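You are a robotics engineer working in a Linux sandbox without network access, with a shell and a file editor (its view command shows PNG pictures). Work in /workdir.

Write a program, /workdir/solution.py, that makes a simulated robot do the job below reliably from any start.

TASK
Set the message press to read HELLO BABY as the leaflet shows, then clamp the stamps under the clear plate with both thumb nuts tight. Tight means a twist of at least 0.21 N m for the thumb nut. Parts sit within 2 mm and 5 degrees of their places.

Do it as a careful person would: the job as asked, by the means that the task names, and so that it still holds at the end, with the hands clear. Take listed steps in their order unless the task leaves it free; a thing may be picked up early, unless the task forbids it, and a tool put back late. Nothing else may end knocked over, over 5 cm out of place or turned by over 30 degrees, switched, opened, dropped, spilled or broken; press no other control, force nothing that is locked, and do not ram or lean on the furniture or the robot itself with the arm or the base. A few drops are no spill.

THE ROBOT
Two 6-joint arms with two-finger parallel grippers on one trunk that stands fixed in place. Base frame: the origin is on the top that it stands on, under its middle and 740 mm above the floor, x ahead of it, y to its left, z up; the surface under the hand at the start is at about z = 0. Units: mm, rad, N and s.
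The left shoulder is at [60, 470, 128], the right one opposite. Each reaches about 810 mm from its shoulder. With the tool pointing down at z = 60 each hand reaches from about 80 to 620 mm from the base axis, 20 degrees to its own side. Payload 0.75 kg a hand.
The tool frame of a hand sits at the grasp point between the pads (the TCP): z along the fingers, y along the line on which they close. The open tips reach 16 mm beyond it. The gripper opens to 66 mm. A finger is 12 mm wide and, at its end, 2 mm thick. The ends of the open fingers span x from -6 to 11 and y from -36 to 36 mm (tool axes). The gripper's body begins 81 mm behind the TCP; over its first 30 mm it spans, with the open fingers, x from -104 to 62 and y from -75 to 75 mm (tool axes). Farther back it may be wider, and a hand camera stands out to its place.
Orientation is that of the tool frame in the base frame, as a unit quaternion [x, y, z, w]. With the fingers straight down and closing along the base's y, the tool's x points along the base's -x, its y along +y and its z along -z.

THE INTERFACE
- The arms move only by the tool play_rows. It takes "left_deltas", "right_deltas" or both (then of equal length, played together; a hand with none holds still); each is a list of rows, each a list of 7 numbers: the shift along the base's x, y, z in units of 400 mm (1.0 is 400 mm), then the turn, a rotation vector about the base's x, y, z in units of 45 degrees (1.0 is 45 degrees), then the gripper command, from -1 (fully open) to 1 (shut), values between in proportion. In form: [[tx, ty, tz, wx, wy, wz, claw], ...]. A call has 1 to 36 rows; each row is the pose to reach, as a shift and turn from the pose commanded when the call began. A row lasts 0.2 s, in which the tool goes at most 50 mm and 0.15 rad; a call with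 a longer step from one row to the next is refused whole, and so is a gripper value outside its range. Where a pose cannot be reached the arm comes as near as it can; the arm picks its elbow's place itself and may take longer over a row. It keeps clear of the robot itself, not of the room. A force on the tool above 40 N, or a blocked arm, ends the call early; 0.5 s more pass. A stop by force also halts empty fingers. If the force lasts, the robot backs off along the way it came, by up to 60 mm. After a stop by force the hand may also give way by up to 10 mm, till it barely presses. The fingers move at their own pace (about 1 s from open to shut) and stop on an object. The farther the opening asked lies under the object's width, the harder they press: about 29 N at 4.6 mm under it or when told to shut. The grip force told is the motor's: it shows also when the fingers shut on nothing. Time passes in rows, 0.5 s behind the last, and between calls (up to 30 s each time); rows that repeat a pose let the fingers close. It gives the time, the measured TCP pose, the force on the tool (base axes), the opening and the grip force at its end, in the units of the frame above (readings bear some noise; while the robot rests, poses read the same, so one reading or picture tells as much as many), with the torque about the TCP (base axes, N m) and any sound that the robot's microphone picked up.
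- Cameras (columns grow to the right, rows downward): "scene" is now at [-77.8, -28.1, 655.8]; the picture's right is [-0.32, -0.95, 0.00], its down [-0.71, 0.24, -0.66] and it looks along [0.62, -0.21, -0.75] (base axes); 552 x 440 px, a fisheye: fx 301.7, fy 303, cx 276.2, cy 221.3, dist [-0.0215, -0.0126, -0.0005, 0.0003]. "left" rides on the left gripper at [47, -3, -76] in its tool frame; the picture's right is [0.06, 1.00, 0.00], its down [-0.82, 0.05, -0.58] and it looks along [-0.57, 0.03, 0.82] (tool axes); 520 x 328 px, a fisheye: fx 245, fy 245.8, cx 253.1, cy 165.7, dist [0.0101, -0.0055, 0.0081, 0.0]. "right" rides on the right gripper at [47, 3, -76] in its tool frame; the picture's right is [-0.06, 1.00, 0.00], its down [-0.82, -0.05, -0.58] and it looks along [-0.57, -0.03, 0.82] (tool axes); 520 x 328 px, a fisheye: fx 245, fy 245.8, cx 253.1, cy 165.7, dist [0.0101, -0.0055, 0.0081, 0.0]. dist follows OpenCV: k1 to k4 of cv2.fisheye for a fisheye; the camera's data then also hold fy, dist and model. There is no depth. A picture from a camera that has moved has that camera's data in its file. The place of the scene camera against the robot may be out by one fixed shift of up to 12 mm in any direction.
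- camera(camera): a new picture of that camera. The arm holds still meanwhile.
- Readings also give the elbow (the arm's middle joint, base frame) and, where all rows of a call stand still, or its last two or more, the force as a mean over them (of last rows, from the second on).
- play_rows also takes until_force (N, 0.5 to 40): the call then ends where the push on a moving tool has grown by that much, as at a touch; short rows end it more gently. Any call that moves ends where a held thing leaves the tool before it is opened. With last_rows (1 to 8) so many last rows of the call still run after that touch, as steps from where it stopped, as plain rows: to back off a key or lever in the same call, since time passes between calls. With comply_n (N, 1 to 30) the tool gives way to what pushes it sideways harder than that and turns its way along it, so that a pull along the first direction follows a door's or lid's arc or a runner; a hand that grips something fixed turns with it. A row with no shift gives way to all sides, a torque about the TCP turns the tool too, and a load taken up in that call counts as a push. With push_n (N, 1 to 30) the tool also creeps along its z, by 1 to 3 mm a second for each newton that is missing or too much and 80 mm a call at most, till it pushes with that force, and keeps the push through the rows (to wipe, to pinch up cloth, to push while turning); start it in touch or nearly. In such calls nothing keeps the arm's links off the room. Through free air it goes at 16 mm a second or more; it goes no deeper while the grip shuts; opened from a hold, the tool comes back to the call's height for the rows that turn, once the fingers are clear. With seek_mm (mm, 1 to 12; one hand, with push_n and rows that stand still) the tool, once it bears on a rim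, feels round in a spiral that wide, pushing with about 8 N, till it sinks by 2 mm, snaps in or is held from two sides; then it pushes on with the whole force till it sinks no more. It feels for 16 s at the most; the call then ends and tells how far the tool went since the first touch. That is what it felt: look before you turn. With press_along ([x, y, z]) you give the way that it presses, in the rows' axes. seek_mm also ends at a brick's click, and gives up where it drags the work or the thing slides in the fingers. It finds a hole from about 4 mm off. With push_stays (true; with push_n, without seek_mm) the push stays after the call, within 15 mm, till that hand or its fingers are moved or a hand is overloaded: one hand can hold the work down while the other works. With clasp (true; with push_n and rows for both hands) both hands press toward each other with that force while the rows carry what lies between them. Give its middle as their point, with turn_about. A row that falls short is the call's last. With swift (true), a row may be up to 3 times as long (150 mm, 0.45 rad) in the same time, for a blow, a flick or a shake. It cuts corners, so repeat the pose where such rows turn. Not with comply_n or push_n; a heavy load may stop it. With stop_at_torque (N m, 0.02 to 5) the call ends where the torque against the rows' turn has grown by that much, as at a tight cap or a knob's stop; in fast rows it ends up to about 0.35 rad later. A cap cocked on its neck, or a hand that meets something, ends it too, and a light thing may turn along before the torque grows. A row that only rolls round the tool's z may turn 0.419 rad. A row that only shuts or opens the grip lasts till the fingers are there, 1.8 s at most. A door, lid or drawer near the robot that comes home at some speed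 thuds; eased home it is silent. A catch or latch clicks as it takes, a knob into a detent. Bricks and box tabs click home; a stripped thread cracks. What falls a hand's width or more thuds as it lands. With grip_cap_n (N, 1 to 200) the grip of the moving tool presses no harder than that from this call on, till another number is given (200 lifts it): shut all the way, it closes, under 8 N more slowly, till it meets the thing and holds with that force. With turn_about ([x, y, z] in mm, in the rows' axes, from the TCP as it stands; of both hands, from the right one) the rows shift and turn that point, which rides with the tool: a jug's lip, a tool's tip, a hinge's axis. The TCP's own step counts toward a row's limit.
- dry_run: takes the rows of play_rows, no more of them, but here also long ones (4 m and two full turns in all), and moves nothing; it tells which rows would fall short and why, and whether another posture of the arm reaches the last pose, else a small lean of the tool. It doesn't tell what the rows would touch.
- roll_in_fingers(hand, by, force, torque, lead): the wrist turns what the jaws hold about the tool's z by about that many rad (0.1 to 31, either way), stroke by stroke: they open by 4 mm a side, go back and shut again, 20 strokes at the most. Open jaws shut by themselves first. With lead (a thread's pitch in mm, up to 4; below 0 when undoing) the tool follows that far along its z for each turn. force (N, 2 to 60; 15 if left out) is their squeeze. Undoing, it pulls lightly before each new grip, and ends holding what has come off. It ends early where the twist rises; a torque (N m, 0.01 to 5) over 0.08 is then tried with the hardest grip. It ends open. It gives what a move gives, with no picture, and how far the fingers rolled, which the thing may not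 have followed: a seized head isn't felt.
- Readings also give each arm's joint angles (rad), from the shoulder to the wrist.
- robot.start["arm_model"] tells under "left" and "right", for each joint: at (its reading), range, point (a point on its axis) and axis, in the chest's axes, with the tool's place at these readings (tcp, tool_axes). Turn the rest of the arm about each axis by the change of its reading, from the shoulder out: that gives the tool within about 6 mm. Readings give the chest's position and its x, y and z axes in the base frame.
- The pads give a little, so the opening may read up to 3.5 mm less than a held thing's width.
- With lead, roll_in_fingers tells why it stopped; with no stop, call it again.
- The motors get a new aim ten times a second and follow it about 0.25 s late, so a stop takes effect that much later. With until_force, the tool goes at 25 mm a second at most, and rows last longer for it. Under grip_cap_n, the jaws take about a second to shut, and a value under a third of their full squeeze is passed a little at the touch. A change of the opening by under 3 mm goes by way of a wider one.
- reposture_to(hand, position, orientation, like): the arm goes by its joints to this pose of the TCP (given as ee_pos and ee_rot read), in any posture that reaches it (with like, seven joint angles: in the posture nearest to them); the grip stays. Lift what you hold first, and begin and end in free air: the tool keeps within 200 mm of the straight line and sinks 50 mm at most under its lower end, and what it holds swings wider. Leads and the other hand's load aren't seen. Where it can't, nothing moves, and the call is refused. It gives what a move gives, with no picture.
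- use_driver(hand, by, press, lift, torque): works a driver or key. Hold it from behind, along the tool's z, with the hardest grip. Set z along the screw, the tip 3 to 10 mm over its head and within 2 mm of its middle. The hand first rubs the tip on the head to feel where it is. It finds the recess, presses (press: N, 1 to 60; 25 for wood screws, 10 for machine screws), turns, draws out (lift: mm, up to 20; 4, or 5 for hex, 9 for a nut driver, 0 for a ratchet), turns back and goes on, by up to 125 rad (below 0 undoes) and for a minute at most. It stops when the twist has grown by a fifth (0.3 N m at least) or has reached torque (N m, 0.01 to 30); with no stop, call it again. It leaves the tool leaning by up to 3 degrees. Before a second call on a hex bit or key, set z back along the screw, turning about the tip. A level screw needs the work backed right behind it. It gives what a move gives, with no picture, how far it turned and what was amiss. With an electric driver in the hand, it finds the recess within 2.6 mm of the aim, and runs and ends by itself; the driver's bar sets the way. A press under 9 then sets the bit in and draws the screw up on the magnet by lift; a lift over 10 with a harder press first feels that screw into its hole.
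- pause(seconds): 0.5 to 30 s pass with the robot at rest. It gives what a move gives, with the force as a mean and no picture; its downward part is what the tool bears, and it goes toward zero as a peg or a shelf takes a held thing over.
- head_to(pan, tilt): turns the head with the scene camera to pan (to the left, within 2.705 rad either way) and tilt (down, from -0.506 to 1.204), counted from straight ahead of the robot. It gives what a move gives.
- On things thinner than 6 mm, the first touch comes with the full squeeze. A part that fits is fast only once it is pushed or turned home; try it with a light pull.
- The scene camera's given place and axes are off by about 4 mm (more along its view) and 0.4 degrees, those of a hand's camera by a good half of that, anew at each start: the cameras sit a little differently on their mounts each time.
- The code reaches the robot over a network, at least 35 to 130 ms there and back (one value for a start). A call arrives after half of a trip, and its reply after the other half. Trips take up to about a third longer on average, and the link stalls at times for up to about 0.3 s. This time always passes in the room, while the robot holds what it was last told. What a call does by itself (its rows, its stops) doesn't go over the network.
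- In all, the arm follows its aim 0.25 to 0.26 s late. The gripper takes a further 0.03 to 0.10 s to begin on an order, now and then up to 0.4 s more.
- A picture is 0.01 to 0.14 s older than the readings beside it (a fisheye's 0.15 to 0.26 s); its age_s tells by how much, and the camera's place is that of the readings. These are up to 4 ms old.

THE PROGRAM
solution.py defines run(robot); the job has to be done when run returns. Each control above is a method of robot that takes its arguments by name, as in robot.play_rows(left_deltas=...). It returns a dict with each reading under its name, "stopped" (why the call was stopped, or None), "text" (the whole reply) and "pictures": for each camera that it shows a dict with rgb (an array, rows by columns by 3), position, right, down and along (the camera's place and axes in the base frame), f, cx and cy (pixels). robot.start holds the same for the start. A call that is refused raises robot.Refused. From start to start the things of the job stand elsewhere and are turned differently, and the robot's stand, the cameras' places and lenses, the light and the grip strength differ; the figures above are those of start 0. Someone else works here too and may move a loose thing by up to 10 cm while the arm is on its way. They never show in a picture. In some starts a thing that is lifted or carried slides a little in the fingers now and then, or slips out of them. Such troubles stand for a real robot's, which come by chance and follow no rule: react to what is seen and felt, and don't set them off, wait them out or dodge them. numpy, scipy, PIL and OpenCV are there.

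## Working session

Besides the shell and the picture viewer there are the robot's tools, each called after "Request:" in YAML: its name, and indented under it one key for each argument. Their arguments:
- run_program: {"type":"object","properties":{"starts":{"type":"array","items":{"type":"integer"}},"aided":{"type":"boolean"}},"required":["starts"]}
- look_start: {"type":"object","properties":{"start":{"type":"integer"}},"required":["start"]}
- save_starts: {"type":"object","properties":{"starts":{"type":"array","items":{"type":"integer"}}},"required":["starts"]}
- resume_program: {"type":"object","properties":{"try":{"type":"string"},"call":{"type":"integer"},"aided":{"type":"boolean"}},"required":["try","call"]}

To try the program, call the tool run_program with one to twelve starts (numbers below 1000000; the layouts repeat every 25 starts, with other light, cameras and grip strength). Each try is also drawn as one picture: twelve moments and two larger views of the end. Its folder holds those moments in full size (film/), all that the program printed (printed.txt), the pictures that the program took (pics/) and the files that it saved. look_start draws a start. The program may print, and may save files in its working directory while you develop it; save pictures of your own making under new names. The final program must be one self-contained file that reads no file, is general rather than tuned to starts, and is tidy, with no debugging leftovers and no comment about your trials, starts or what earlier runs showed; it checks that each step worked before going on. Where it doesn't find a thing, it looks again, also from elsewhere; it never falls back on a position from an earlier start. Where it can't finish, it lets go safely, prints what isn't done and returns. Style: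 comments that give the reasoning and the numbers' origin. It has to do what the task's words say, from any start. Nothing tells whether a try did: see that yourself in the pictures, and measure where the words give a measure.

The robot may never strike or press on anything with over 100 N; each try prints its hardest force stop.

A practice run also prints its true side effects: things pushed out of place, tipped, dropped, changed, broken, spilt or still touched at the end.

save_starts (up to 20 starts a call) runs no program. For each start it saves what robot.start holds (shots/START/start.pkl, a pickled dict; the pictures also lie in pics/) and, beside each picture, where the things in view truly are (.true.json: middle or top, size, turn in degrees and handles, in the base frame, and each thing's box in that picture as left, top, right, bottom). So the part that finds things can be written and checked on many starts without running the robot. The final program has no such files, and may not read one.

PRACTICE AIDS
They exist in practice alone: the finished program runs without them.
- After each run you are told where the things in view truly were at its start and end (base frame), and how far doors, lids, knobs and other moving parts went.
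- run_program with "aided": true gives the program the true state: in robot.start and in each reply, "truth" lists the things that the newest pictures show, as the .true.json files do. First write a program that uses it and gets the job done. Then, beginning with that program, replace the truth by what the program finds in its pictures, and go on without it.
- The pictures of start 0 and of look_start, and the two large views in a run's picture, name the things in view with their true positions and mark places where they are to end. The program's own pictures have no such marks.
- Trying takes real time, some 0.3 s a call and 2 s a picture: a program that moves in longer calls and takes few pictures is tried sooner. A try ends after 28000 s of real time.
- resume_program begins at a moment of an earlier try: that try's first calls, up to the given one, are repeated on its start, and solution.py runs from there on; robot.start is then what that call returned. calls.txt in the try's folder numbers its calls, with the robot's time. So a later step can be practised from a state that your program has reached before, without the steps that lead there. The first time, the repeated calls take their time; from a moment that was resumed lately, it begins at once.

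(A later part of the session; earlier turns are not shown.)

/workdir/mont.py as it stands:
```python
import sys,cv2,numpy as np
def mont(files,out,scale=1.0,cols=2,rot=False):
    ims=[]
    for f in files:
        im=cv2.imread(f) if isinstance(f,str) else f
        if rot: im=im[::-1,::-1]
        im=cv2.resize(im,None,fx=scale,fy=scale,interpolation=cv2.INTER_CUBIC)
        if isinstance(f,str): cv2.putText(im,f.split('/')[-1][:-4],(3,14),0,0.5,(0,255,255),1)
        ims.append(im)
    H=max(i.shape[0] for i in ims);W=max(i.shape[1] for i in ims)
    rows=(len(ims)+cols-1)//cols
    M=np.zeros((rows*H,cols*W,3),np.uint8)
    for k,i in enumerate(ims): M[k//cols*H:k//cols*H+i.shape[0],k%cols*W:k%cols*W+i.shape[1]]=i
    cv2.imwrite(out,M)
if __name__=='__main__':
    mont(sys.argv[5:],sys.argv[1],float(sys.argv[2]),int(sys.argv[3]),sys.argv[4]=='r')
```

View /workdir/v/a.png

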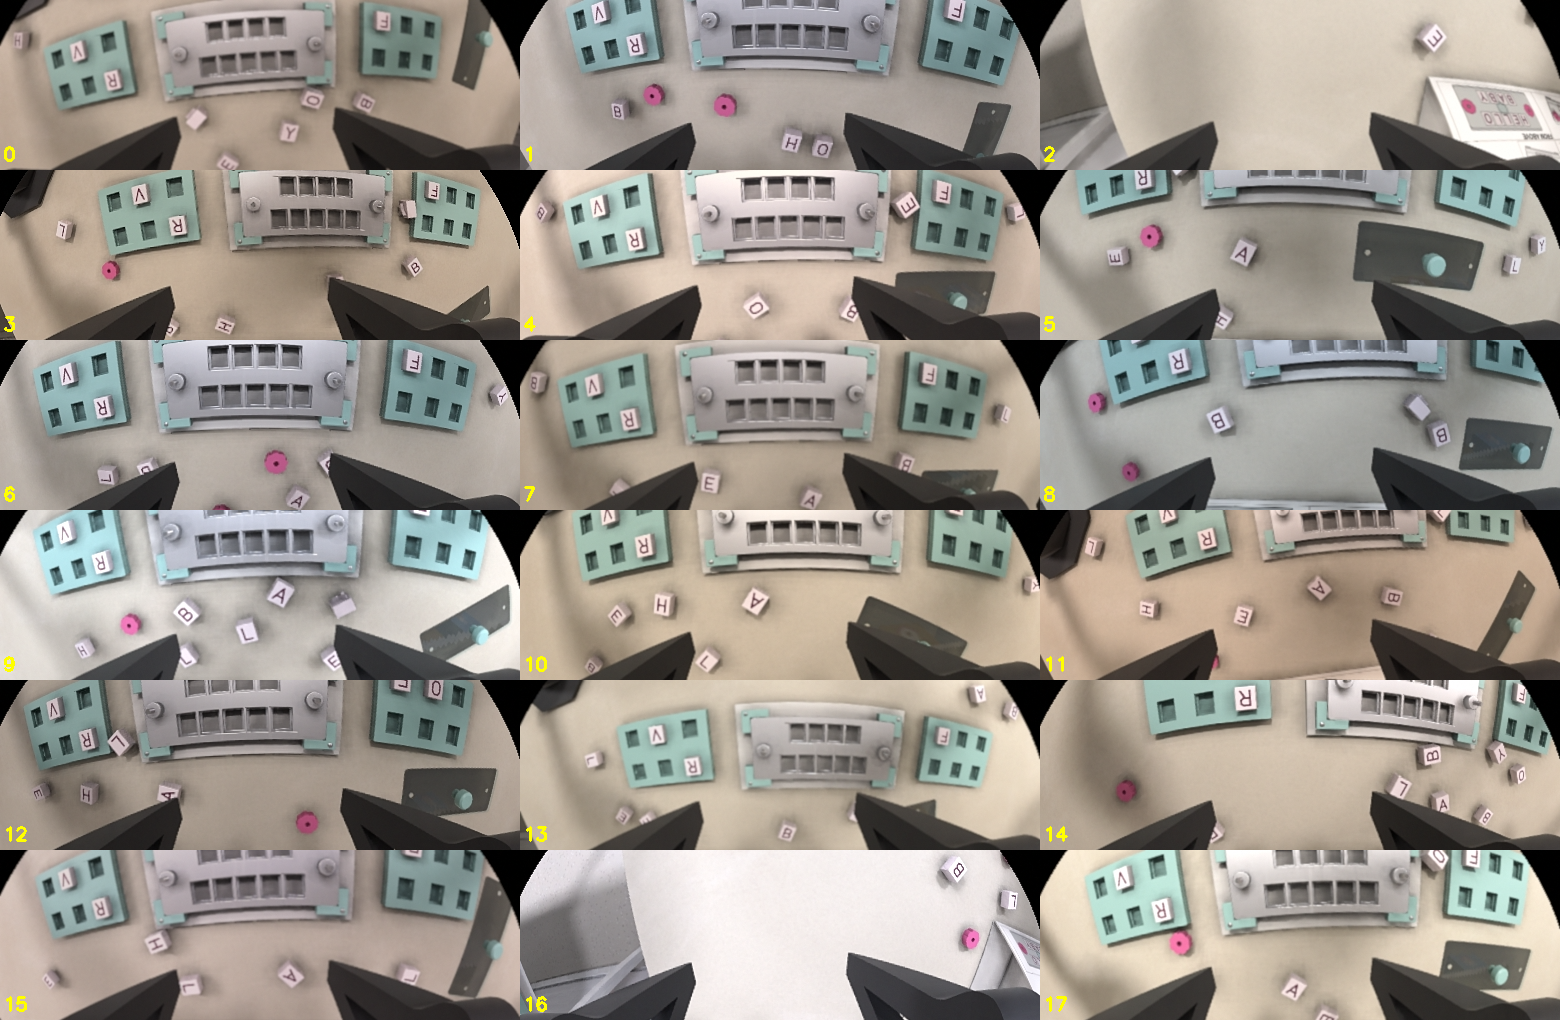

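View /workdir/v/b.png

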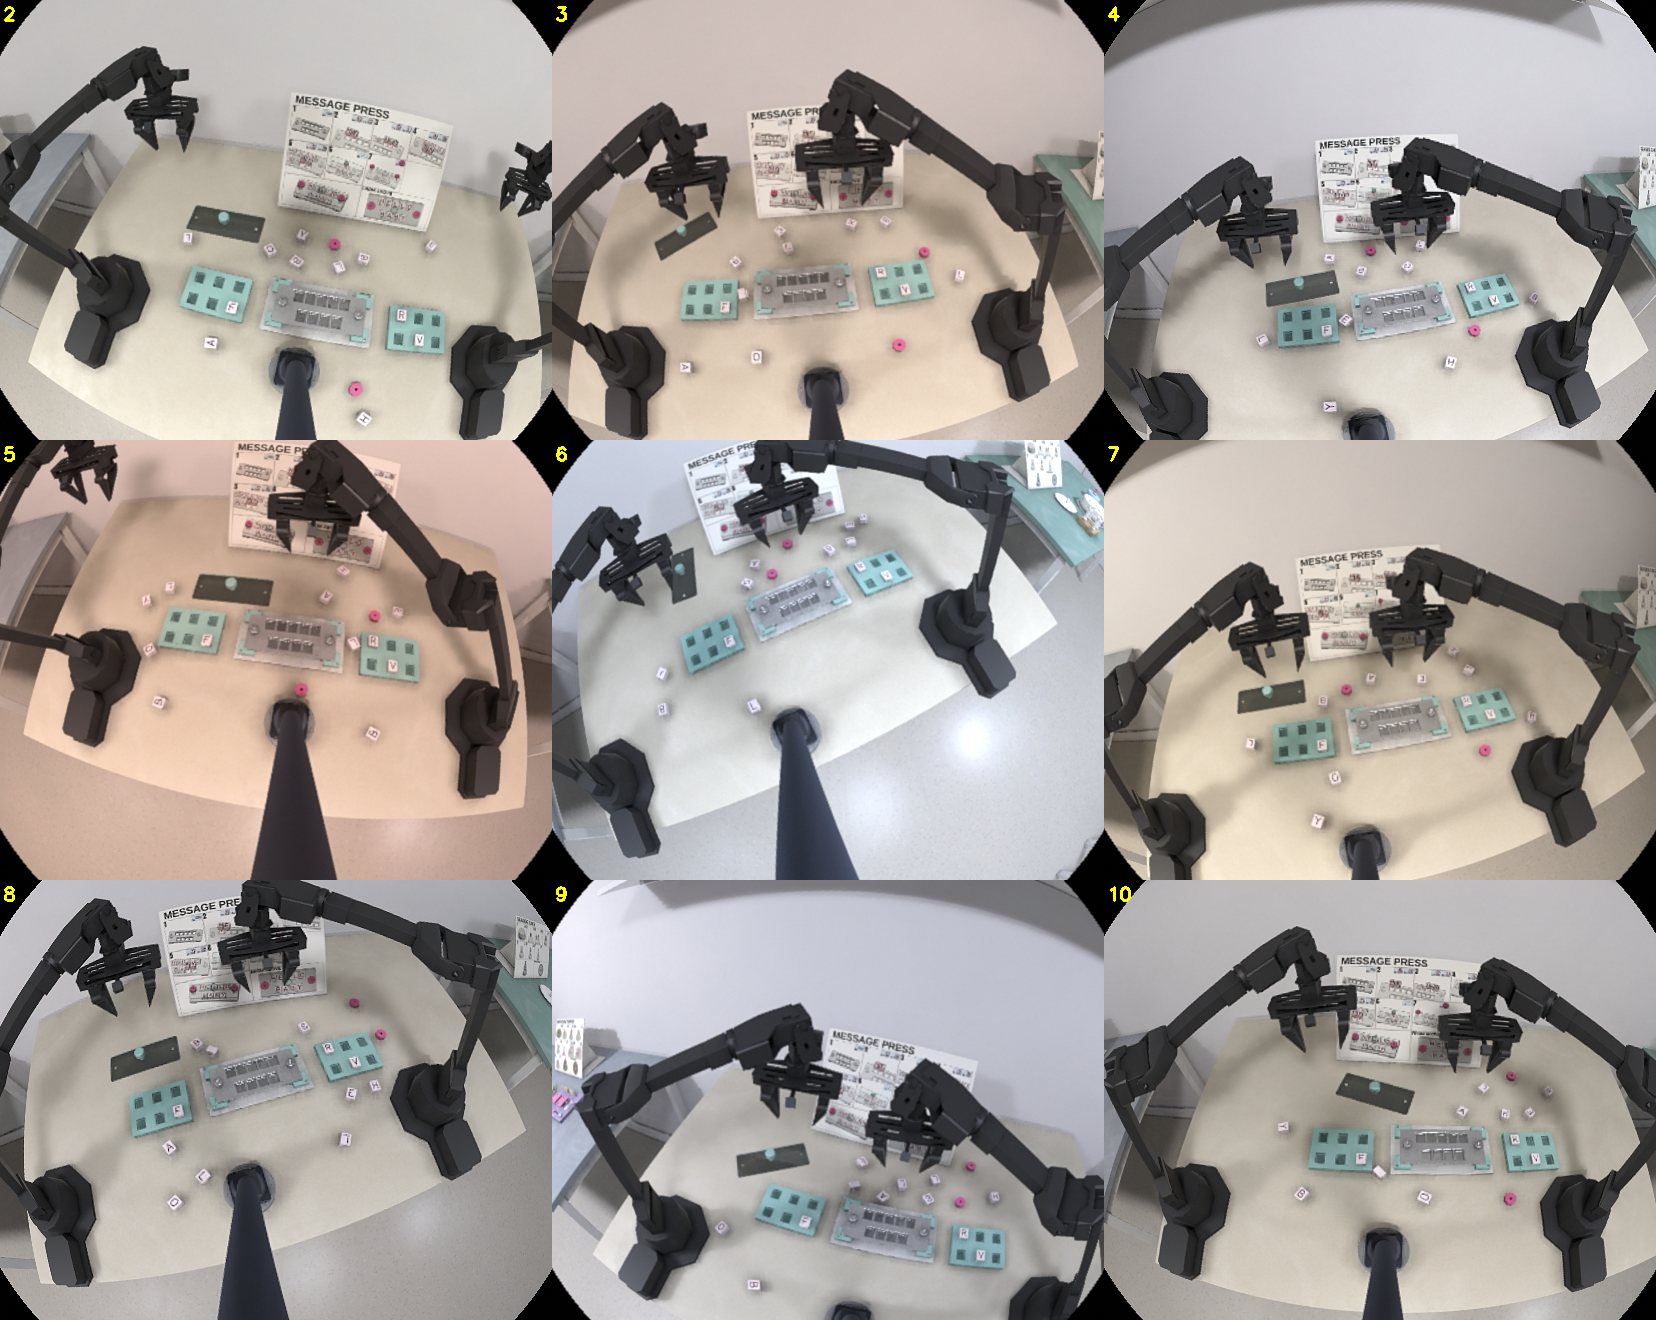

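```bash
cd /workdir; cat > dev.py <<'E'
"""dev helpers: logging proxy"""
import pickle, numpy as np
class Log:
    def __init__(s,robot): s._r=robot; s.start=robot.start; s.Refused=robot.Refused; s.log=[('start',{},robot.start)]; s.tag=None
    def __getattr__(s,n):
        f=getattr(s._r,n)
        def g(**k):
            r=f(**k); s.log.append((n,dict(k,tag=s.tag),r)); return r
        return g
    def save(s): pickle.dump(s.log,open('log.pkl','wb'))
E
cat > kin0.py <<'E'
import numpy as np
from scipy.spatial.transform import Rotation as Rot
IDX=[0,1,3,4,5,6]
def T_(R,p):
    T=np.eye(4);T[:3,:3]=R;T[:3,3]=p;return T
class Kin:
    def __init__(s,start,h):
        m=start['arm_model'][h]; C=T_(np.array(start['chest axes']).T*0+np.eye(3),[0,0,128.0])
        s.at=np.array(m['at'])[IDX]; s.pt=np.array(m['point'])[IDX]+C[:3,3]; s.ax=np.array(m['axis'])[IDX]; s.ax/=np.linalg.norm(s.ax,axis=1)[:,None]
        s.M=T_(Rot.from_matrix(np.array(m['tool_axes']).T).as_matrix(),np.array(m['tcp'])+C[:3,3])
    def fk(s,q,jac=False):
        T=np.eye(4);A=[];P=[]
        for i in range(6):
            A.append(T[:3,:3]@s.ax[i]);P.append(T[:3,:3]@s.pt[i]+T[:3,3])
            R=Rot.from_rotvec(s.ax[i]*(q[i]-s.at[i])).as_matrix()
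            T=T@T_(R,s.pt[i]-R@s.pt[i])
        T=T@s.M
        if jac: return T,np.array([np.r_[np.cross(a,T[:3,3]-p),a] for a,p in zip(A,P)]).T
        return T
    def ik(s,T,q):
        q=np.array(q,float)
        for _ in range(100):
            F,J=s.fk(q,True); e=np.r_[T[:3,3]-F[:3,3],Rot.from_matrix(T[:3,:3]@F[:3,:3].T).as_rotvec()]
            d=np.linalg.solve(J,e); q+=d*min(1,0.2/(abs(d).max()+1e-12))
            if abs(d).max()<1e-8:break
        return q
DOWN=Rot.from_quat([0,1,0,0])
def pose(p,yaw=0,pitch=0,roll=0):
    return T_((Rot.from_euler('z',yaw,degrees=True)*Rot.from_euler('y',-pitch,degrees=True)*Rot.from_euler('x',roll,degrees=True)*DOWN).as_matrix(),p)
class Mv:
    def __init__(s,robot):
        s.r=robot; s.cmd={h:T_(Rot.from_quat(robot.start[h+'_ee_rot']).as_matrix(),robot.start[h+'_ee_pos']) for h in ('left','right')}; s.g={'left':-1,'right':-1}
    def move(s,h,T,g=None,hold=2,v=35,**k):
        T0=s.cmd[h]; g=s.g[h] if g is None else g
        d=T[:3,3]-T0[:3,3]; w=Rot.from_matrix(T[:3,:3]@T0[:3,:3].T).as_rotvec()
        n=int(max(1,np.ceil(np.linalg.norm(d)/v),np.ceil(np.linalg.norm(w)/0.12)))
        rows=[[float(x) for x in list(d*min(1,(i+1)/n)/400)+list(w*min(1,(i+1)/n)/(np.pi/4))+[g]] for i in range(n+hold)]
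        s.r.tag=(h,T.copy())
        r=s.r.play_rows(**{h+'_deltas':rows},**k)
        s.cmd[h]=T.copy(); s.g[h]=g
        return r
E
cat > solution.py <<'E'
import sys; sys.path.insert(0,'/workdir')
from kin0 import *; from dev import Log
def run(robot):
    R=Log(robot); m=Mv(R); K=Kin(robot.start,'right')
    try:
        m.move('left',pose([300,330,280]))
        m.move('right',pose([295,-130,120],90))
        q0=K.ik(m.cmd['right'],K.at)
        steps=[0.004,0.008,0.012,0.016,0.02,0.024,0.028,0.03,0.031,0.032,0.028,0.022,0.016,0.012,0.008,0.004,0,-.004,-.008,-.012,0.03,0]
        for sg in ([1,1,1,1,1,1],[1,-1,1,-1,1,-1]):
            for a in steps:
                m.move('right',K.fk(q0+a*np.array(sg)))
        R.pause(seconds=2)
        rng=np.random.default_rng(0)
        P=np.array([295,-130,20.])
        for i in range(36):
            yaw=[0,45,90,135,90,45,0,-45,-90,-45,0,20][i%12]+rng.uniform(-15,15)
            pitch=rng.uniform(-30,8); roll=rng.uniform(-12,12)
            T=pose([0,0,0],yaw,pitch,roll)
            d=rng.uniform(65,150)
            along=T[:3,:3]@np.array([-0.57,0,0.82])*0.6+T[:3,2]*0.4
            T[:3,3]=P-along/(-along[2])*d+np.r_[rng.uniform(-25,25),rng.uniform(-50,50),0]
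            m.move('right',T); R.camera(camera='right')
    finally: R.save()
E
```

```text
(no output)
```

Request:
run_program:
  starts: [4,6]

```text
start 4: the program ran to its end; ended at 156 s after 119 calls; force stops 0; side effects: none; picture: runs/005_start4/film.png
truly, at the start (base frame, mm): letter b stamp middle [423.0, -48.0, 11.0], turned -116.0 degrees; letter o stamp middle [416.0, -172.0, 11.0], turned 34.0 degrees; letter y stamp middle [75.0, 70.0, 11.0], turned -4.0 degrees; letter l stamp middle [252.0, 216.0, 11.0], turned -156.0 degrees; letter a stamp middle [483.0, 33.0, 11.0], turned -13.0 degrees; letter e stamp middle [283.0, 10.0, 11.0], turned -139.0 degrees; letter l stamp middle [487.0, -229.0, 11.0], turned -123.0 degrees; letter h stamp middle [128.0, -204.0, 11.0], turned 60.0 degrees; letter b stamp middle [234.0, -487.0, 11.0], turned -151.0 degrees; clamp plate middle [405.0, 119.0, 18.0], turned -85.0 degrees; thumb nut middle [497.0, -86.0, 8.0], turned -93.0 degrees; thumb nut middle [194.0, -288.0, 8.0], turned -105.0 degrees; press frame middle [295.0, -130.0, 28.0], turned -90.0 degrees; letter f stamp middle [258.0, 57.0, 15.0], turned -90.0 degrees; letter r stamp middle [312.0, -317.0, 15.0], turned -90.0 degrees; letter v stamp middle [258.0, -365.0, 15.0], turned -90.0 degrees
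truly, at the end (base frame, mm): letter b stamp middle [423.0, -48.0, 11.0], turned -116.0 degrees; letter o stamp middle [416.0, -172.0, 11.0], turned 34.0 degrees; letter y stamp middle [75.0, 70.0, 11.0], turned -4.0 degrees; letter l stamp middle [252.0, 216.0, 11.0], turned -156.0 degrees; letter a stamp middle [483.0, 33.0, 11.0], turned -13.0 degrees; letter e stamp middle [283.0, 10.0, 11.0], turned -139.0 degrees; letter l stamp middle [487.0, -229.0, 11.0], turned -123.0 degrees; letter h stamp middle [128.0, -204.0, 11.0], turned 60.0 degrees; letter b stamp middle [234.0, -487.0, 11.0], turned -151.0 degrees; clamp plate middle [405.0, 119.0, 18.0], turned -85.0 degrees; thumb nut middle [497.0, -86.0, 8.0], turned -93.0 degrees; thumb nut middle [194.0, -288.0, 8.0], turned -105.0 degrees; press frame middle [295.0, -130.0, 28.0], turned -90.0 degrees; letter f stamp middle [258.0, 57.0, 15.0], turned -90.0 degrees; letter r stamp middle [312.0, -317.0, 15.0], turned -90.0 degrees; letter v stamp middle [258.0, -365.0, 15.0], turned -90.0 degrees

start 6: the program ran to its end; ended at 158 s after 119 calls; force stops 0; side effects: none; picture: runs/005_start6/film.png
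truly, at the start (base frame, mm): letter b stamp middle [176.0, 272.0, 11.0], turned 82.0 degrees; letter o stamp middle [402.0, -35.0, 11.0], turned 129.0 degrees; letter y stamp middle [265.0, 250.0, 11.0], turned -133.0 degrees; letter l stamp middle [92.0, 59.0, 11.0], turned -87.0 degrees; letter a stamp middle [454.0, -74.0, 11.0], turned 61.0 degrees; letter e stamp middle [469.0, -371.0, 11.0], turned 165.0 degrees; letter l stamp middle [410.0, -343.0, 11.0], turned 171.0 degrees; letter h stamp middle [485.0, -426.0, 11.0], turned 72.0 degrees; letter b stamp middle [407.0, -274.0, 11.0], turned -77.0 degrees; clamp plate middle [556.0, 132.0, 18.0], turned 172.0 degrees; thumb nut middle [484.0, -181.0, 8.0], turned -106.0 degrees; thumb nut middle [403.0, -105.0, 8.0], turned -175.0 degrees; press frame middle [295.0, -130.0, 28.0], turned -90.0 degrees; letter f stamp middle [258.0, 57.0, 15.0], turned -90.0 degrees; letter r stamp middle [312.0, -317.0, 15.0], turned -90.0 degrees; letter v stamp middle [258.0, -365.0, 15.0], turned -90.0 degrees
truly, at the end (base frame, mm): letter b stamp middle [176.0, 272.0, 11.0], turned 82.0 degrees; letter o stamp middle [402.0, -35.0, 11.0], turned 129.0 degrees; letter y stamp middle [265.0, 250.0, 11.0], turned -133.0 degrees; letter l stamp middle [92.0, 59.0, 11.0], turned -87.0 degrees; letter a stamp middle [454.0, -74.0, 11.0], turned 61.0 degrees; letter e stamp middle [469.0, -371.0, 11.0], turned 165.0 degrees; letter l stamp middle [410.0, -343.0, 11.0], turned 171.0 degrees; letter h stamp middle [485.0, -426.0, 11.0], turned 72.0 degrees; letter b stamp middle [407.0, -274.0, 11.0], turned -77.0 degrees; clamp plate middle [556.0, 132.0, 18.0], turned 172.0 degrees; thumb nut middle [484.0, -181.0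, 8.0], turned -106.0 degrees; thumb nut middle [403.0, -105.0, 8.0], turned -175.0 degrees; press frame middle [295.0, -130.0, 28.0], turned -90.0 degrees; letter f stamp middle [258.0, 57.0, 15.0], turned -90.0 degrees; letter r stamp middle [312.0, -317.0, 15.0], turned -90.0 degrees; letter v stamp middle [258.0, -365.0, 15.0], turned -90.0 degrees
```

```bash
cd /workdir; cat > an1.py <<'E'
import pickle,sys
from kin0 import *
np.set_printoptions(linewidth=200,suppress=True,precision=1)
L=pickle.load(open(sys.argv[1]+'/log.pkl','rb'))
st=L[0][2];K=Kin(st,'right')
for n,k,r in L[2:49]:
    if n not in('play_rows','pause'):continue
    q=np.array(r['right_joint angles'])[IDX]
    Tm=T_(Rot.from_quat(r['right_ee_rot']).as_matrix(),r['right_ee_pos'])
    qc=K.ik(k['tag'][1],q); 
    F,J=K.fk(q,True)
    J=J.copy();J[:3]/=1000
    tau=J.T@np.r_[r.get('right_mean force',r['right_ft_force']),r['right_moment']]
    if 'q0' not in dir(): q0=qc
    print((qc-q0)[:2]*1000,'q-qc',(q-qc)*1000,'fk err',F[:3,3]-Tm[:3,3],'tau',np.array2string(tau,precision=2))
E
python3 an1.py runs/005_start4
```

```text
[0. 0.] q-qc [-18.2  -2.4 -15.3  24.6  24.4 -15.6] fk err [0.1 0.2 0.1] tau [-0.26 -1.19 -1.19 -0.17 -0.26  0.03]
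[4. 4.] q-qc [-14.2  -4.4 -14.3  20.6  22.4 -19.6] fk err [ 0.2 -0.1 -0.2] tau [-0.1  -1.18 -1.18 -0.02 -0.25 -0.06]
[8. 8.] q-qc [-16.2  -5.4 -11.3  22.6  20.4 -23.6] fk err [ 0.5 -0.2  0.2] tau [-0.18 -1.26 -1.3  -0.13 -0.2  -0.07]
[12. 12.] q-qc [-15.2  -2.4 -10.3  25.6  22.4 -15.6] fk err [-0.   0.1 -0. ] tau [-0.14 -1.03 -0.67 -0.03  0.   -0.05]
[16. 16.] q-qc [-15.2  -2.4 -14.3  21.6  22.4 -14.6] fk err [ 0.   0.  -0.3] tau [-0.2  -0.87 -0.84 -0.15 -0.18 -0.08]
[20. 20.] q-qc [-16.2  -3.4 -14.3  22.6  21.4 -16.6] fk err [-0.1 -0.2 -0.1] tau [-0.07 -1.01 -1.07 -0.1  -0.32 -0.06]
[24. 24.] q-qc [-16.2  -3.4 -15.3  23.6  21.4 -17.6] fk err [-0.1  0.2  0.4] tau [-0.23 -1.27 -1.16 -0.22 -0.23 -0.04]
[28. 28.] q-qc [-15.2  -4.4 -12.3  19.6  20.4 -14.6] fk err [0.4 0.1 0. ] tau [-0.38 -1.04 -1.01 -0.15 -0.27 -0.03]
[30. 30.] q-qc [-13.2  -1.4 -12.3  17.6  22.4 -12.6] fk err [-0.  -0.1 -0.2] tau [-0.06 -0.72 -0.33 -0.08  0.12  0.  ]
[31. 31.] q-qc [-13.2  -2.4 -11.3  18.6  21.4 -13.6] fk err [-0.2  0.1  0.1] tau [-0.05 -0.74 -1.13 -0.1  -0.35 -0.06]
[32. 32.] q-qc [-14.2  -3.4 -11.3  17.6  22.4 -14.6] fk err [-0.1 -0.3 -0.1] tau [-0.23 -0.61 -0.33 -0.24  0.05 -0.05]
[28. 28.] q-qc [-10.2   0.6  -7.3  21.6  24.4 -10.6] fk err [0.1 0.1 0.1] tau [-0.09 -0.37  0.05  0.03  0.28  0.02]
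[22. 22.] q-qc [-7.2  6.6 -1.3 25.6 23.4 -8.6] fk err [-0.7 -0.   0. ] tau [ 0.18  0.42  0.19  0.22 -0.03  0.1 ]
[16. 16.] q-qc [ -6.2  12.6   3.7  24.6  20.4 -14.6] fk err [-0.1  0.  -0. ] tau [ 0.08  1.25  0.69  0.16 -0.12  0.14]
[12. 12.] q-qc [ -6.2  16.6   1.7  23.6  24.4 -12.6] fk err [ 0.5 -0.4 -0.1] tau [0.16 1.55 1.37 0.18 0.2  0.04]
[8. 8.] q-qc [ -5.2  15.6   4.7  25.6  18.4 -11.6] fk err [-0.1 -0.1  0.2] tau [ 0.02  1.32  0.53  0.16 -0.24  0.13]
[4. 4.] q-qc [-5.2 19.6  2.7 24.6 24.4 -9.6] fk err [0.3 0.2 0. ] tau [0.2  1.75 1.23 0.14 0.05 0.05]
[ 0. -0.] q-qc [ -8.2  20.6   1.7  26.6  24.4 -12.6] fk err [ 0.7 -0.3 -0.4] tau [0.13 1.85 1.34 0.1  0.03 0.07]
[-4. -4.] q-qc [ -9.2  20.6  -3.3  23.6  26.4 -13.6] fk err [ 0.1 -0.   0.3] tau [0.04 1.66 1.29 0.11 0.04 0.04]
[-8. -8.] q-qc [ -7.2  17.6  -0.3  27.6  25.4 -13.6] fk err [-0.   0.1 -0. ] tau [ 0.11  1.6   0.91  0.16 -0.11  0.1 ]
[-12. -12.] q-qc [ -6.2  18.6  -3.3  24.6  31.4 -10.6] fk err [ 0.  -0.3 -0.1] tau [ 0.24  1.53  0.77  0.2  -0.16  0.08]
[30. 30.] q-qc [-15.2  -4.4 -12.3  19.6  20.4 -21.6] fk err [ 0.2 -0.2 -0.4] tau [-0.12 -1.1  -1.03 -0.13 -0.23 -0.08]
[ 0. -0.] q-qc [ -8.2  18.6   1.7  24.6  26.4 -15.6] fk err [-0.3 -0.1 -0. ] tau [0.11 1.57 1.19 0.19 0.11 0.13]
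[ 4. -4.] q-qc [-12.2  18.6  -4.3  28.6  24.4 -15.6] fk err [0.1 0.5 0.8] tau [-0.01  1.21  0.77  0.08 -0.12  0.04]
[ 8. -8.] q-qc [-12.2  15.6  -8.3  24.6  23.4 -13.6] fk err [0.  0.5 0.1] tau [-0.05  0.52 -0.91 -0.09 -1.01  0.03]
[ 12. -12.] q-qc [-15.2  18.6 -12.3  24.6  21.4 -10.6] fk err [ 0.4 -0.1 -0.3] tau [-0.21  0.29 -1.5  -0.16 -1.28  0.  ]
[ 16. -16.] q-qc [-13.2  15.6 -14.3  25.6  25.4 -10.6] fk err [-0.3  0.3  0.1] tau [-0.19 -0.18 -2.18 -0.06 -1.54  0.03]
[ 20. -20.] q-qc [-14.2  15.6 -13.3  25.6  27.4  -9.6] fk err [-0.2  0.3  0.1] tau [-0.15 -0.11 -1.98  0.   -1.44  0.06]
[ 24. -24.] q-qc [-16.2  16.6 -17.3  24.6  23.4 -11.6] fk err [0.4 0.1 0. ] tau [-0.14 -0.09 -2.47  0.06 -1.69  0.11]
[ 28. -28.] q-qc [-18.2  20.6 -19.3  28.6  24.4 -14.6] fk err [-0.1  0.2 -0.3] tau [-0.29 -0.14 -2.32 -0.06 -1.63  0.06]
[ 30. -30.] q-qc [-13.2  20.6 -21.3  21.6  29.4 -12.6] fk err [-0.   0.3  0.5] tau [-0.22  0.12 -1.74  0.03 -1.36  0.12]
[ 31. -31.] q-qc [-14.2  21.6 -22.3  22.6  28.4 -11.6] fk err [-0.   0.3  0.4] tau [-0.29  0.2  -1.56 -0.03 -1.3   0.08]
[ 32. -32.] q-qc [-15.2  20.6 -21.3  23.6  27.4 -10.6] fk err [-0.1 -0.1 -0.2] tau [-0.16 -0.01 -2.39  0.01 -1.74  0.1 ]
[ 28. -28.] q-qc [-11.2  16.6 -17.3  19.6  31.4 -14.6] fk err [-0.   0.  -0.2] tau [ 0.08  0.06 -1.31 -0.03 -0.89 -0.02]
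[ 22. -22.] q-qc [ -5.2   8.6 -11.3  17.6  28.4 -20.6] fk err [0.  0.1 0.5] tau [ 0.05  0.24  0.08 -0.09 -0.01 -0.1 ]
[ 16. -16.] q-qc [ -6.2   2.6  -5.3  25.6  27.4 -19.6] fk err [-0.3  0.5  0.4] tau [ 0.24  0.5   1.59  0.04  0.85 -0.05]
[ 12. -12.] q-qc [ -6.2   4.6  -8.3  21.6  31.4 -17.6] fk err [ 0.2 -0.1 -0.2] tau [ 0.21  0.7   2.85 -0.05  1.7  -0.07]
[ 8. -8.] q-qc [ -7.2   0.6  -4.3  22.6  23.4 -18.6] fk err [-0.   0.2 -0.4] tau [ 0.2   0.45  2.04 -0.05  1.29 -0.12]
[ 4. -4.] q-qc [ -3.2  -0.4  -4.3  18.6  22.4 -15.6] fk err [-0.3  0.4  0.4] tau [ 0.19  0.63  2.3  -0.01  1.36 -0.04]
[0. 0.] q-qc [ -8.2   0.6  -3.3  23.6  26.4 -19.6] fk err [ 0.2 -0.2  0. ] tau [ 0.24  0.75  2.87 -0.05  1.69 -0.09]
[-4.  4.] q-qc [ -4.2   0.6  -1.3  19.6  26.4 -16.6] fk err [ 0.2  0.1 -0.2] tau [ 0.07  0.73  2.79 -0.09  1.63 -0.07]
[-8.  8.] q-qc [ -2.2   1.6  -4.3  15.6  30.4 -15.6] fk err [ 0.1 -0.  -0.5] tau [ 0.32  0.69  2.84  0.01  1.67 -0.11]
[-12.  12.] q-qc [ -8.2   1.6  -2.3  25.6  27.4 -19.6] fk err [ 0.1  0.2 -0.1] tau [0.17 0.66 2.72 0.02 1.68 0.02]
[ 30. -30.] q-qc [-13.2  18.6 -17.3  23.6  27.4  -8.6] fk err [-0.1 -0.4 -0.3] tau [-0.09 -0.16 -2.63  0.04 -1.83  0.07]
[ 0. -0.] q-qc [ -6.2  -0.4  -1.3  17.6  29.4 -17.6] fk err [-0.2  0.2 -0.3] tau [ 0.15  0.74  2.81 -0.05  1.68 -0.06]
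[0. 0.] q-qc [ -6.2  -0.4  -3.3  17.6  28.4 -17.6] fk err [-0.1  0.4  0. ] tau [ 0.17  0.62  2.61 -0.07  1.61 -0.1 ]
[-15.4 474.3] q-qc [  5.2 -15.8  25.5  -3.5  -9.3  -0.3] fk err [ 0.5 -0.3 -0.3] tau [ 0.59  1.08  3.24 -0.09  2.22 -0.06]
```

```bash
cd /workdir; cat > an1.py <<'E'
import pickle,sys
from kin0 import *
np.set_printoptions(linewidth=200,suppress=True,precision=1)
for d in sys.argv[1:]:
  L=pickle.load(open(d+'/log.pkl','rb'))
  st=L[0][2];K=Kin(st,'right')
  print(st['right_ee_pos'],st['right_ee_rot'],st['right_joint angles'],K.at, st['right_ft_force'])
  qp=None
  for n,k,r in L[49:]:
    if n not in('play_rows',):continue
    q=np.array(r['right_joint angles'])[IDX]
    Tm=T_(Rot.from_quat(r['right_ee_rot']).as_matrix(),r['right_ee_pos'])
    Tc=k['tag'][1]
    qc=K.ik(Tc,q)
    if qp is not None: print(np.array2string(q,precision=2),''.join('+' if a>0 else '-' for a in qc-qp),'q-qc',(q-qc)*1000,Tm[:3,3]-Tc[:3,3],Rot.from_matrix(Tm[:3,:3]@Tc[:3,:3].T).as_rotvec()*1000,Rot.from_matrix(Tc[:3,:3].T@Tm[:3,:3]).as_rotvec()*1000)
    qp=qc
E
python3 an1.py runs/005_start4 | head -26; python3 an1.py runs/005_start6 | head -14
```

```text
[321.6, -142.9, 218.6] [-0.004, 1.0, -0.009, -0.008] [0.895, 0.222, 0.0, 1.314, 0.002, 1.63, 0.888] [0.9 0.2 1.3 0.  1.6 0.9] [-0.1, -0.4, 0.8]
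[ 1.04  0.65  1.1  -0.22  1.85 -0.69] ++--+- q-qc [-11.4   8.5 -15.6  26.5  29.2  -0.4] [-1.9 -2.1  0.8] [ -7.8  33.2 -23.2] [-41.    1.1   4.1]
[ 1.09  0.23  1.76 -0.31  1.13 -1.05] +-+--- q-qc [-12.4  25.6 -31.9  35.1  42.6 -24. ] [ 0.3 -0.5 -3.1] [-24.5  38.9 -17.5] [-48.5  -4.2   6.9]
[ 0.9   0.55  1.02 -0.    1.94 -0.71] -+-+++ q-qc [ -7.3   9.5 -13.8  17.9  25.8  -6.7] [-1.6 -0.9  0.7] [-3.4 30.3 -0.1] [-29.3   3.2  -7.5]
[ 1.03  0.32  1.45 -0.09  1.67  0.13] +-+--+ q-qc [-11.   13.7  -7.1  17.2   5.7 -13.6] [ 1.   0.5 -3.5] [-0.9 24.3 -0.8] [-17.8  15.3  -6.4]
[ 0.98 -0.04  2.01  0.05  0.98  0.95] --++-+ q-qc [ 0.1 -1.7 -1.7 -1.5  1.8  0.4] [-0.2 -0.2  0.9] [-1.2 -1.4  1.2] [ 1.1 -1.2 -1.5]
[0.9  0.24 1.51 0.28 1.44 1.58] -+-+++ q-qc [ 10.1  -8.    5.  -21.2   6.9   9.9] [-3.  -2.4  0.4] [-17.9 -11.3   5.9] [  7.2 -20.6  -3. ]
[ 0.99  0.25  1.65 -0.15  1.25  2.83] +++--+ q-qc [  8.3   2.4 -19.5 -19.5  33.6  12.5] [ 0.3 -0.6  5.5] [-23.4 -10.   -0.9] [-14.7 -20.7  -1.1]
[0.69 0.07 1.8  0.42 1.33 1.45] --+++- q-qc [ 11.4   1.9  -3.5 -21.    1.7  26.1] [-0.9 -0.1 -1.2] [-22.7  -4.6  -5.9] [  7.6 -20.1  10.4]
[0.92 0.55 1.15 0.23 1.81 0.97] ++--+- q-qc [ -3.2 -13.5  23.4   3.5 -10.8  13.4] [-1.5 -2.7 -0.1] [ -3.5   0.6 -18.3] [-3.7  3.5 17.9]
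[ 1.13  0.31  1.63 -0.12  1.2   0.98] +-+--+ q-qc [-5.3  3.4 10.2  3.6 -8.2 -7.8] [ 0.6 -2.1 -4.2] [-2.2  6.   1.5] [ 0.8  6.2 -1.9]
[ 1.16  0.28  1.59 -0.11  1.26  1.22] +--+++ q-qc [-3.6  9.1 13.5 -5.5  2.7 -6.9] [ 0.6 -4.6 -7.9] [-26.4   5.8   3.7] [26.   5.  -6.6]
[ 0.93  0.4   1.38  0.1   1.6  -0.09] -+-++- q-qc [-3.  -7.4 12.1 16.7  5.  -3.8] [-4.  -2.   0.8] [ 1.4 18.7 -4.2] [-17.2   8.4   1.4]
[ 0.91  0.18  1.56  0.07  1.51 -0.62] --+--- q-qc [ -7.2  22.5 -20.6  21.5  27.2  -7. ] [-0.5  1.4 -1.7] [-8.7 34.1 -2.1] [-33.8  10.1   1.7]
[ 0.73  0.21  1.55  0.18  1.27 -1.88] -+-+-- q-qc [ -1.6  19.  -29.9   5.7  58.3   5. ] [-2.9 -1.7 -0.4] [-26.4  42.4   1.2] [-44.8 -20.6   8.4]
[ 0.65 -0.    1.84  0.23  1.36 -0.81] --++++ q-qc [ -4.   20.4 -22.9  17.4  29.  -10. ] [-0.1  2.8  0.8] [ 0.7 29.7  7.9] [-30.1   5.4  -3.5]
[ 1.11  0.1   1.78 -0.1   1.2   0.2 ] ++---+ q-qc [ -8.7 -16.7  19.6  21.4  -1.8 -20.8] [-2.8 -5.1 -0. ] [ 3.2 16.9  5.5] [-16.    6.9  -4.8]
[0.9  0.1  1.91 0.05 1.09 1.11] --++-+ q-qc [  8.6 -11.9   0.5 -10.6   2.9   3.4] [-1.4  0.3  3.6] [  0.5 -12.5  10.6] [ -3.1 -11.5 -11.2]
[0.81 0.07 1.99 0.23 0.95 1.35] --++-+ q-qc [ 12.3   2.1  -3.  -21.6   5.4  23.1] [-1.9  0.1 -1. ] [-18.2  -4.5   2.2] [ 12.  -14.4  -2.6]
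[ 1.07 -0.02  1.96 -0.13  0.95  2.81] +----+ q-qc [  8.6  13.9  -7.1 -29.5  36.2  26.7] [-1.1 -4.9 -4.9] [-48.3   1.6 -10.1] [ -4.7 -49.2  -0.3]
[0.82 0.43 1.42 0.33 1.53 1.33] -+-++- q-qc [  8.7 -15.7  18.5  -9.9  -7.7  15.1] [-4.1 -2.   0.8] [-9.7 -7.2 -3.7] [  2.5 -10.5   6.6]
[0.97 0.39 1.42 0.05 1.51 0.81] +-+--- q-qc [-6.  10.8 -2.3  1.9  0.6  5.1] [ 1.9 -0.6 -3.5] [ -5.1   7.  -12.2] [ 2.1  8.9 11.9]
[0.83 0.31 1.5  0.1  1.61 0.24] --+++- q-qc [-3.7 12.1 -5.5 14.6  3.7  2.6] [-0.3  1.5 -3.2] [ 1.7 17.1 -9.5] [-13.1  13.1   6.4]
[ 1.24  0.38  1.31 -0.14  1.62  1.29] ++--++ q-qc [ -1.8 -12.2  18.6  -7.6  -5.4  -5. ] [ 1.  -3.8  0.2] [-3.5 -4.7  4.7] [ 2.9 -5.7 -3.9]
[1.07 0.47 1.23 0.   1.77 0.53] -+-++- q-qc [ -1.1 -12.6  16.1   8.5  -3.7   7. ] [-2.4 -2.1  1. ] [ 3.7  4.  -8.7] [-7.4  2.8  6.6]
[ 1.04  0.55  1.28 -0.16  1.74 -0.71] -++--- q-qc [ -4.6   3.8 -23.   22.4  29.2  -3.7] [-2.1  1.7  4.6] [  2.3  22.4 -11.4] [-24.1  -7.5   0.1]
[324.9, -134.5, 218.8] [-0.003, 1.0, -0.008, -0.007] [0.902, 0.251, 0.0, 1.269, 0.002, 1.642, 0.895] [0.9 0.3 1.3 0.  1.6 0.9] [0.4, -0.6, -1.0]
[ 1.04  0.65  1.11 -0.23  1.85 -0.69] ++--+- q-qc [-13.4   3.   -7.9  23.4  23.   -4.4] [-0.6 -3.5  1.4] [ -5.7  29.5 -20.9] [-36.4  -0.3   3.8]
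[ 1.09  0.23  1.76 -0.31  1.12 -1.05] +-+--- q-qc [-12.6  20.1 -26.4  30.9  40.3 -27.2] [ 0.2 -2.1 -2.7] [-24.5  36.4 -11. ] [-45.1  -3.7   0.9]
[ 0.89  0.54  1.02 -0.    1.94 -0.71] -+-+++ q-qc [ -8.3   7.  -12.   18.7  25.5  -8.8] [-1.5 -2.   1.2] [-2.  31.7 -0.4] [-30.7   1.8  -7.8]
[ 1.03  0.33  1.44 -0.09  1.67  0.13] +-+--+ q-qc [-10.8  15.3 -15.6  16.1  10.6 -16.5] [ 1.8  0.8 -2. ] [-0.9 24.7  1.8] [-17.4  15.2  -9. ]
[ 0.98 -0.04  2.01  0.05  0.98  0.95] --++-+ q-qc [-1.6 -1.8 -1.6 -1.7  5.6  2.8] [ 0.5 -0.7  0.9] [-1.1 -1.1 -2.8] [ 1.2 -1.5  2.5]
[0.9  0.23 1.51 0.28 1.43 1.58] -+-+++ q-qc [ 12.3  -9.9   8.7 -21.3   1.8  12.2] [-2.8 -2.6  0.4] [-17.  -13.5   3. ] [  4.3 -21.5  -0.8]
[ 0.99  0.25  1.65 -0.15  1.24  2.82] +++--+ q-qc [  3.2   0.6 -20.  -16.6  31.6   5.3] [ 1.1 -1.1  5.4] [-19.1  -8.9   0.8] [-12.8 -16.5  -2.5]
[0.69 0.07 1.8  0.42 1.33 1.46] --+++- q-qc [  9.8   4.   -3.7 -17.    1.6  28.5] [-0.7 -0.4 -1.9] [-21.6  -0.4 -10. ] [  8.3 -16.5  15. ]
[0.92 0.55 1.14 0.23 1.82 0.97] ++--+- q-qc [-3.  -9.5 13.4 -0.5 -1.9 12.6] [-0.2 -2.9  1. ] [ -4.7  -1.1 -13.8] [-1.   1.2 14.5]
[ 1.13  0.31  1.63 -0.12  1.2   0.97] +-+--+ q-qc [ -4.1   5.3   5.3   2.5  -2.3 -12.6] [ 0.8 -1.5 -3.8] [-6.5  5.7  7.2] [ 4.5  6.4 -8.1]
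[ 1.17  0.28  1.59 -0.11  1.26  1.23] +--+++ q-qc [ 0.6  9.2 15.5 -6.6  2.6 -3.6] [-0.3 -4.8 -8.4] [-28.4   5.8   3.6] [28.   4.9 -6.7]
[ 0.93  0.4   1.37  0.1   1.61 -0.09] -+-++- q-qc [-6.8 -5.9  7.6 16.6  7.8 -0.7] [-2.6 -2.3  1.3] [ 2.7 19.4 -8.9] [-19.4   7.3   5.6]
[ 0.91  0.18  1.56  0.07  1.51 -0.62] --+--- q-qc [ -9.2  22.  -20.   20.4  27.   -9. ] [-0.1  1.1 -1.7] [-8.7 34.1 -2.1] [-33.8  10.1   1.7]
```

```bash
cd /workdir; python3 - <<'E'
import pickle,cv2,numpy as np
from mont import mont
L=pickle.load(open('runs/005_start4/log.pkl','rb'))
P=[r['pictures']['right'] for n,k,r in L if n=='camera']
ims=[]
for i,p in enumerate(P):
    im=np.ascontiguousarray(p['rgb'][::-1,::-1,::-1]); cv2.putText(im,str(i),(3,20),0,0.7,(0,255,255),2); ims.append(im)
mont(ims[:20],'v/a.png',0.8,4)
E
```

```text
(no output)
```

View /workdir/v/a.png

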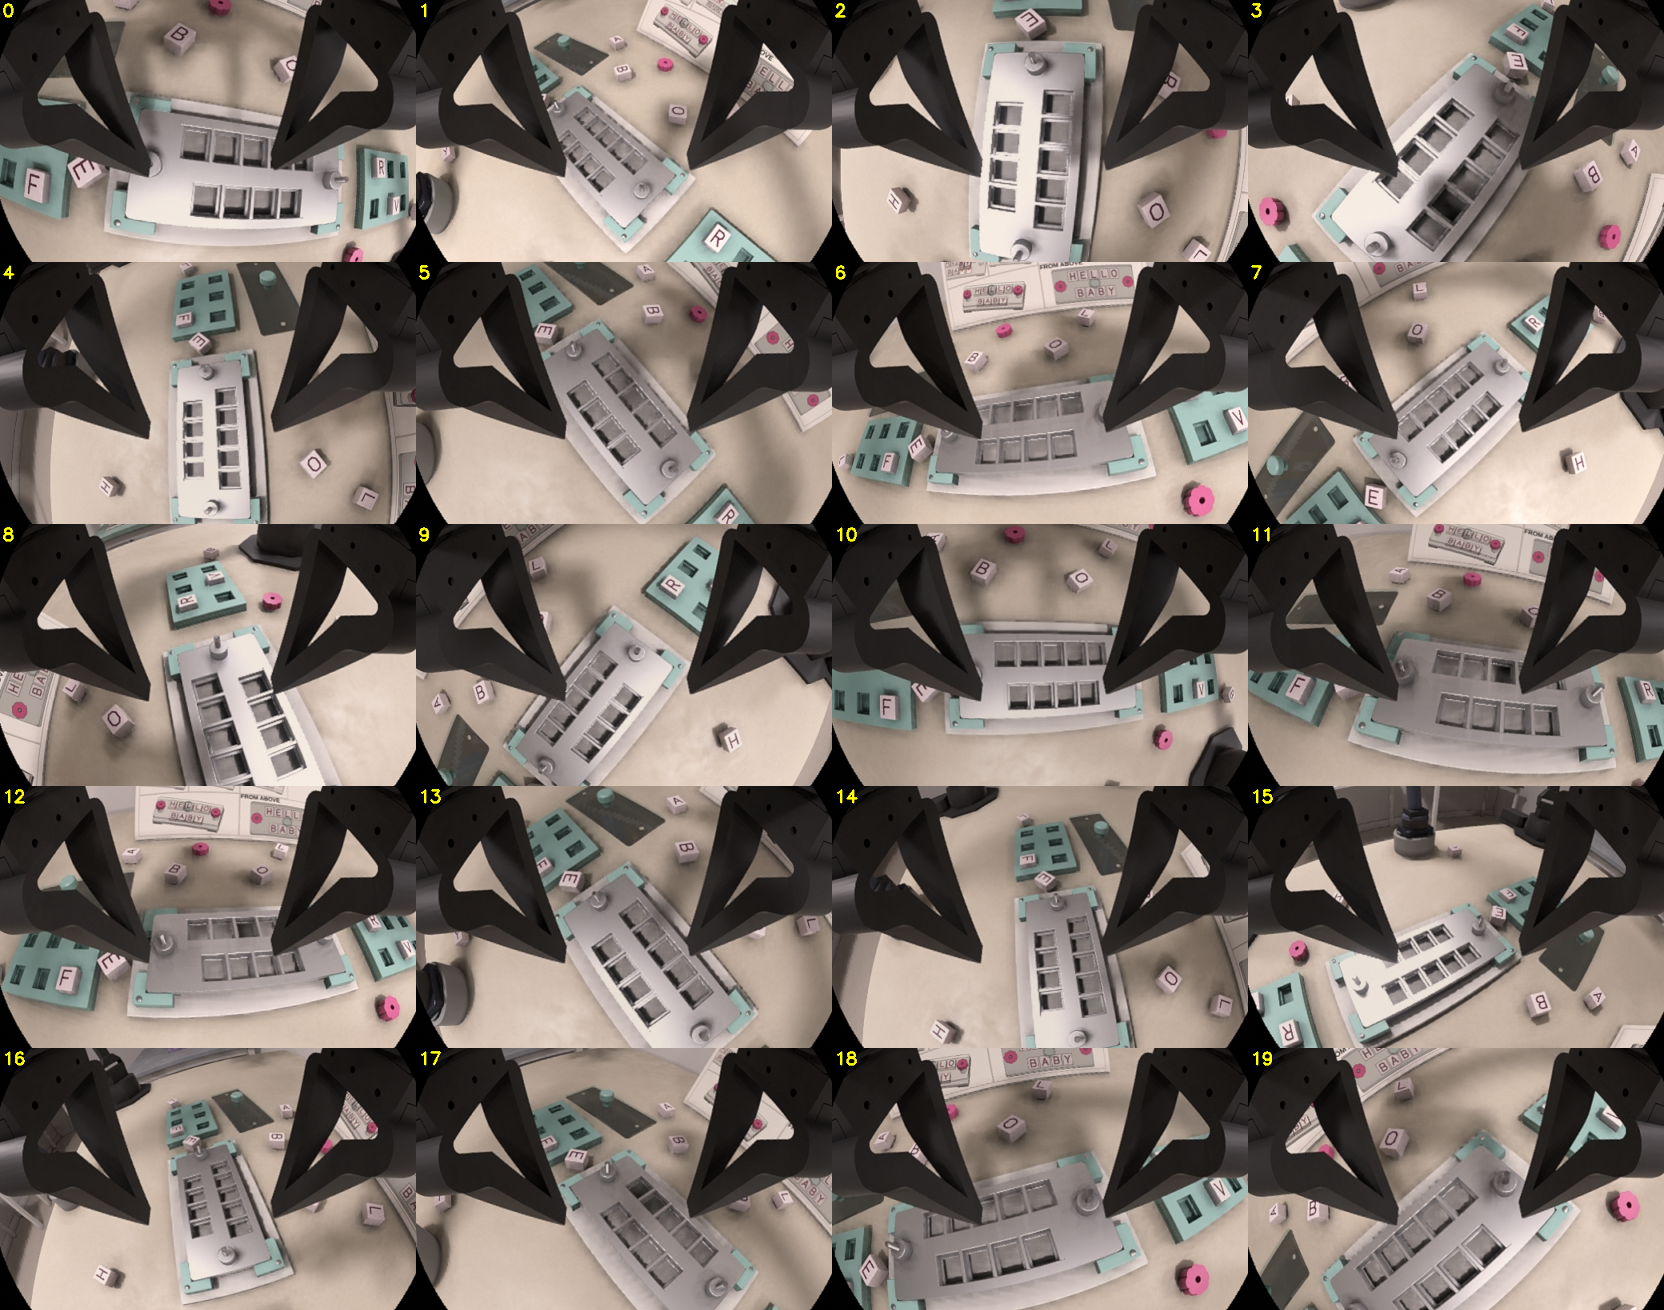

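```bash
cd /workdir; cat > zoom.py <<'E'
import pickle,cv2,numpy as np
def pics(d,cam=None):
    L=pickle.load(open(d+'/log.pkl','rb'))
    return [p for n,k,r in L if n=='camera' for c,p in r['pictures'].items() if cam in(None,c)]
def zoom(rgb,box=None,s=3,grid=True):
    x0,y0,x1,y1=box or (0,0,rgb.shape[1],rgb.shape[0])
    im=cv2.resize(np.ascontiguousarray(rgb[y0:y1,x0:x1,::-1]),None,fx=s,fy=s,interpolation=cv2.INTER_CUBIC)
    if grid:
        for x in range((x0+19)//20*20,x1,20): X=int((x-x0+.5)*s); cv2.line(im,(X,0),(X,8),(0,255,255)); cv2.putText(im,str(x),(X-10,20),0,0.35,(0,255,255))
        for y in range((y0+19)//20*20,y1,20): Y=int((y-y0+.5)*s); cv2.line(im,(0,Y),(8,Y),(0,255,255)); cv2.putText(im,str(y),(10,Y+4),0,0.35,(0,255,255))
    return im
E
python3 - <<'E'
from zoom import *
P=pics('runs/005_start4')
cv2.imwrite('v/a.png',np.vstack([zoom(P[18]['rgb'],(100,0,460,210),4),zoom(P[0]['rgb'],(60,0,420,220),4)]))
E
```

```text
(no output)
```

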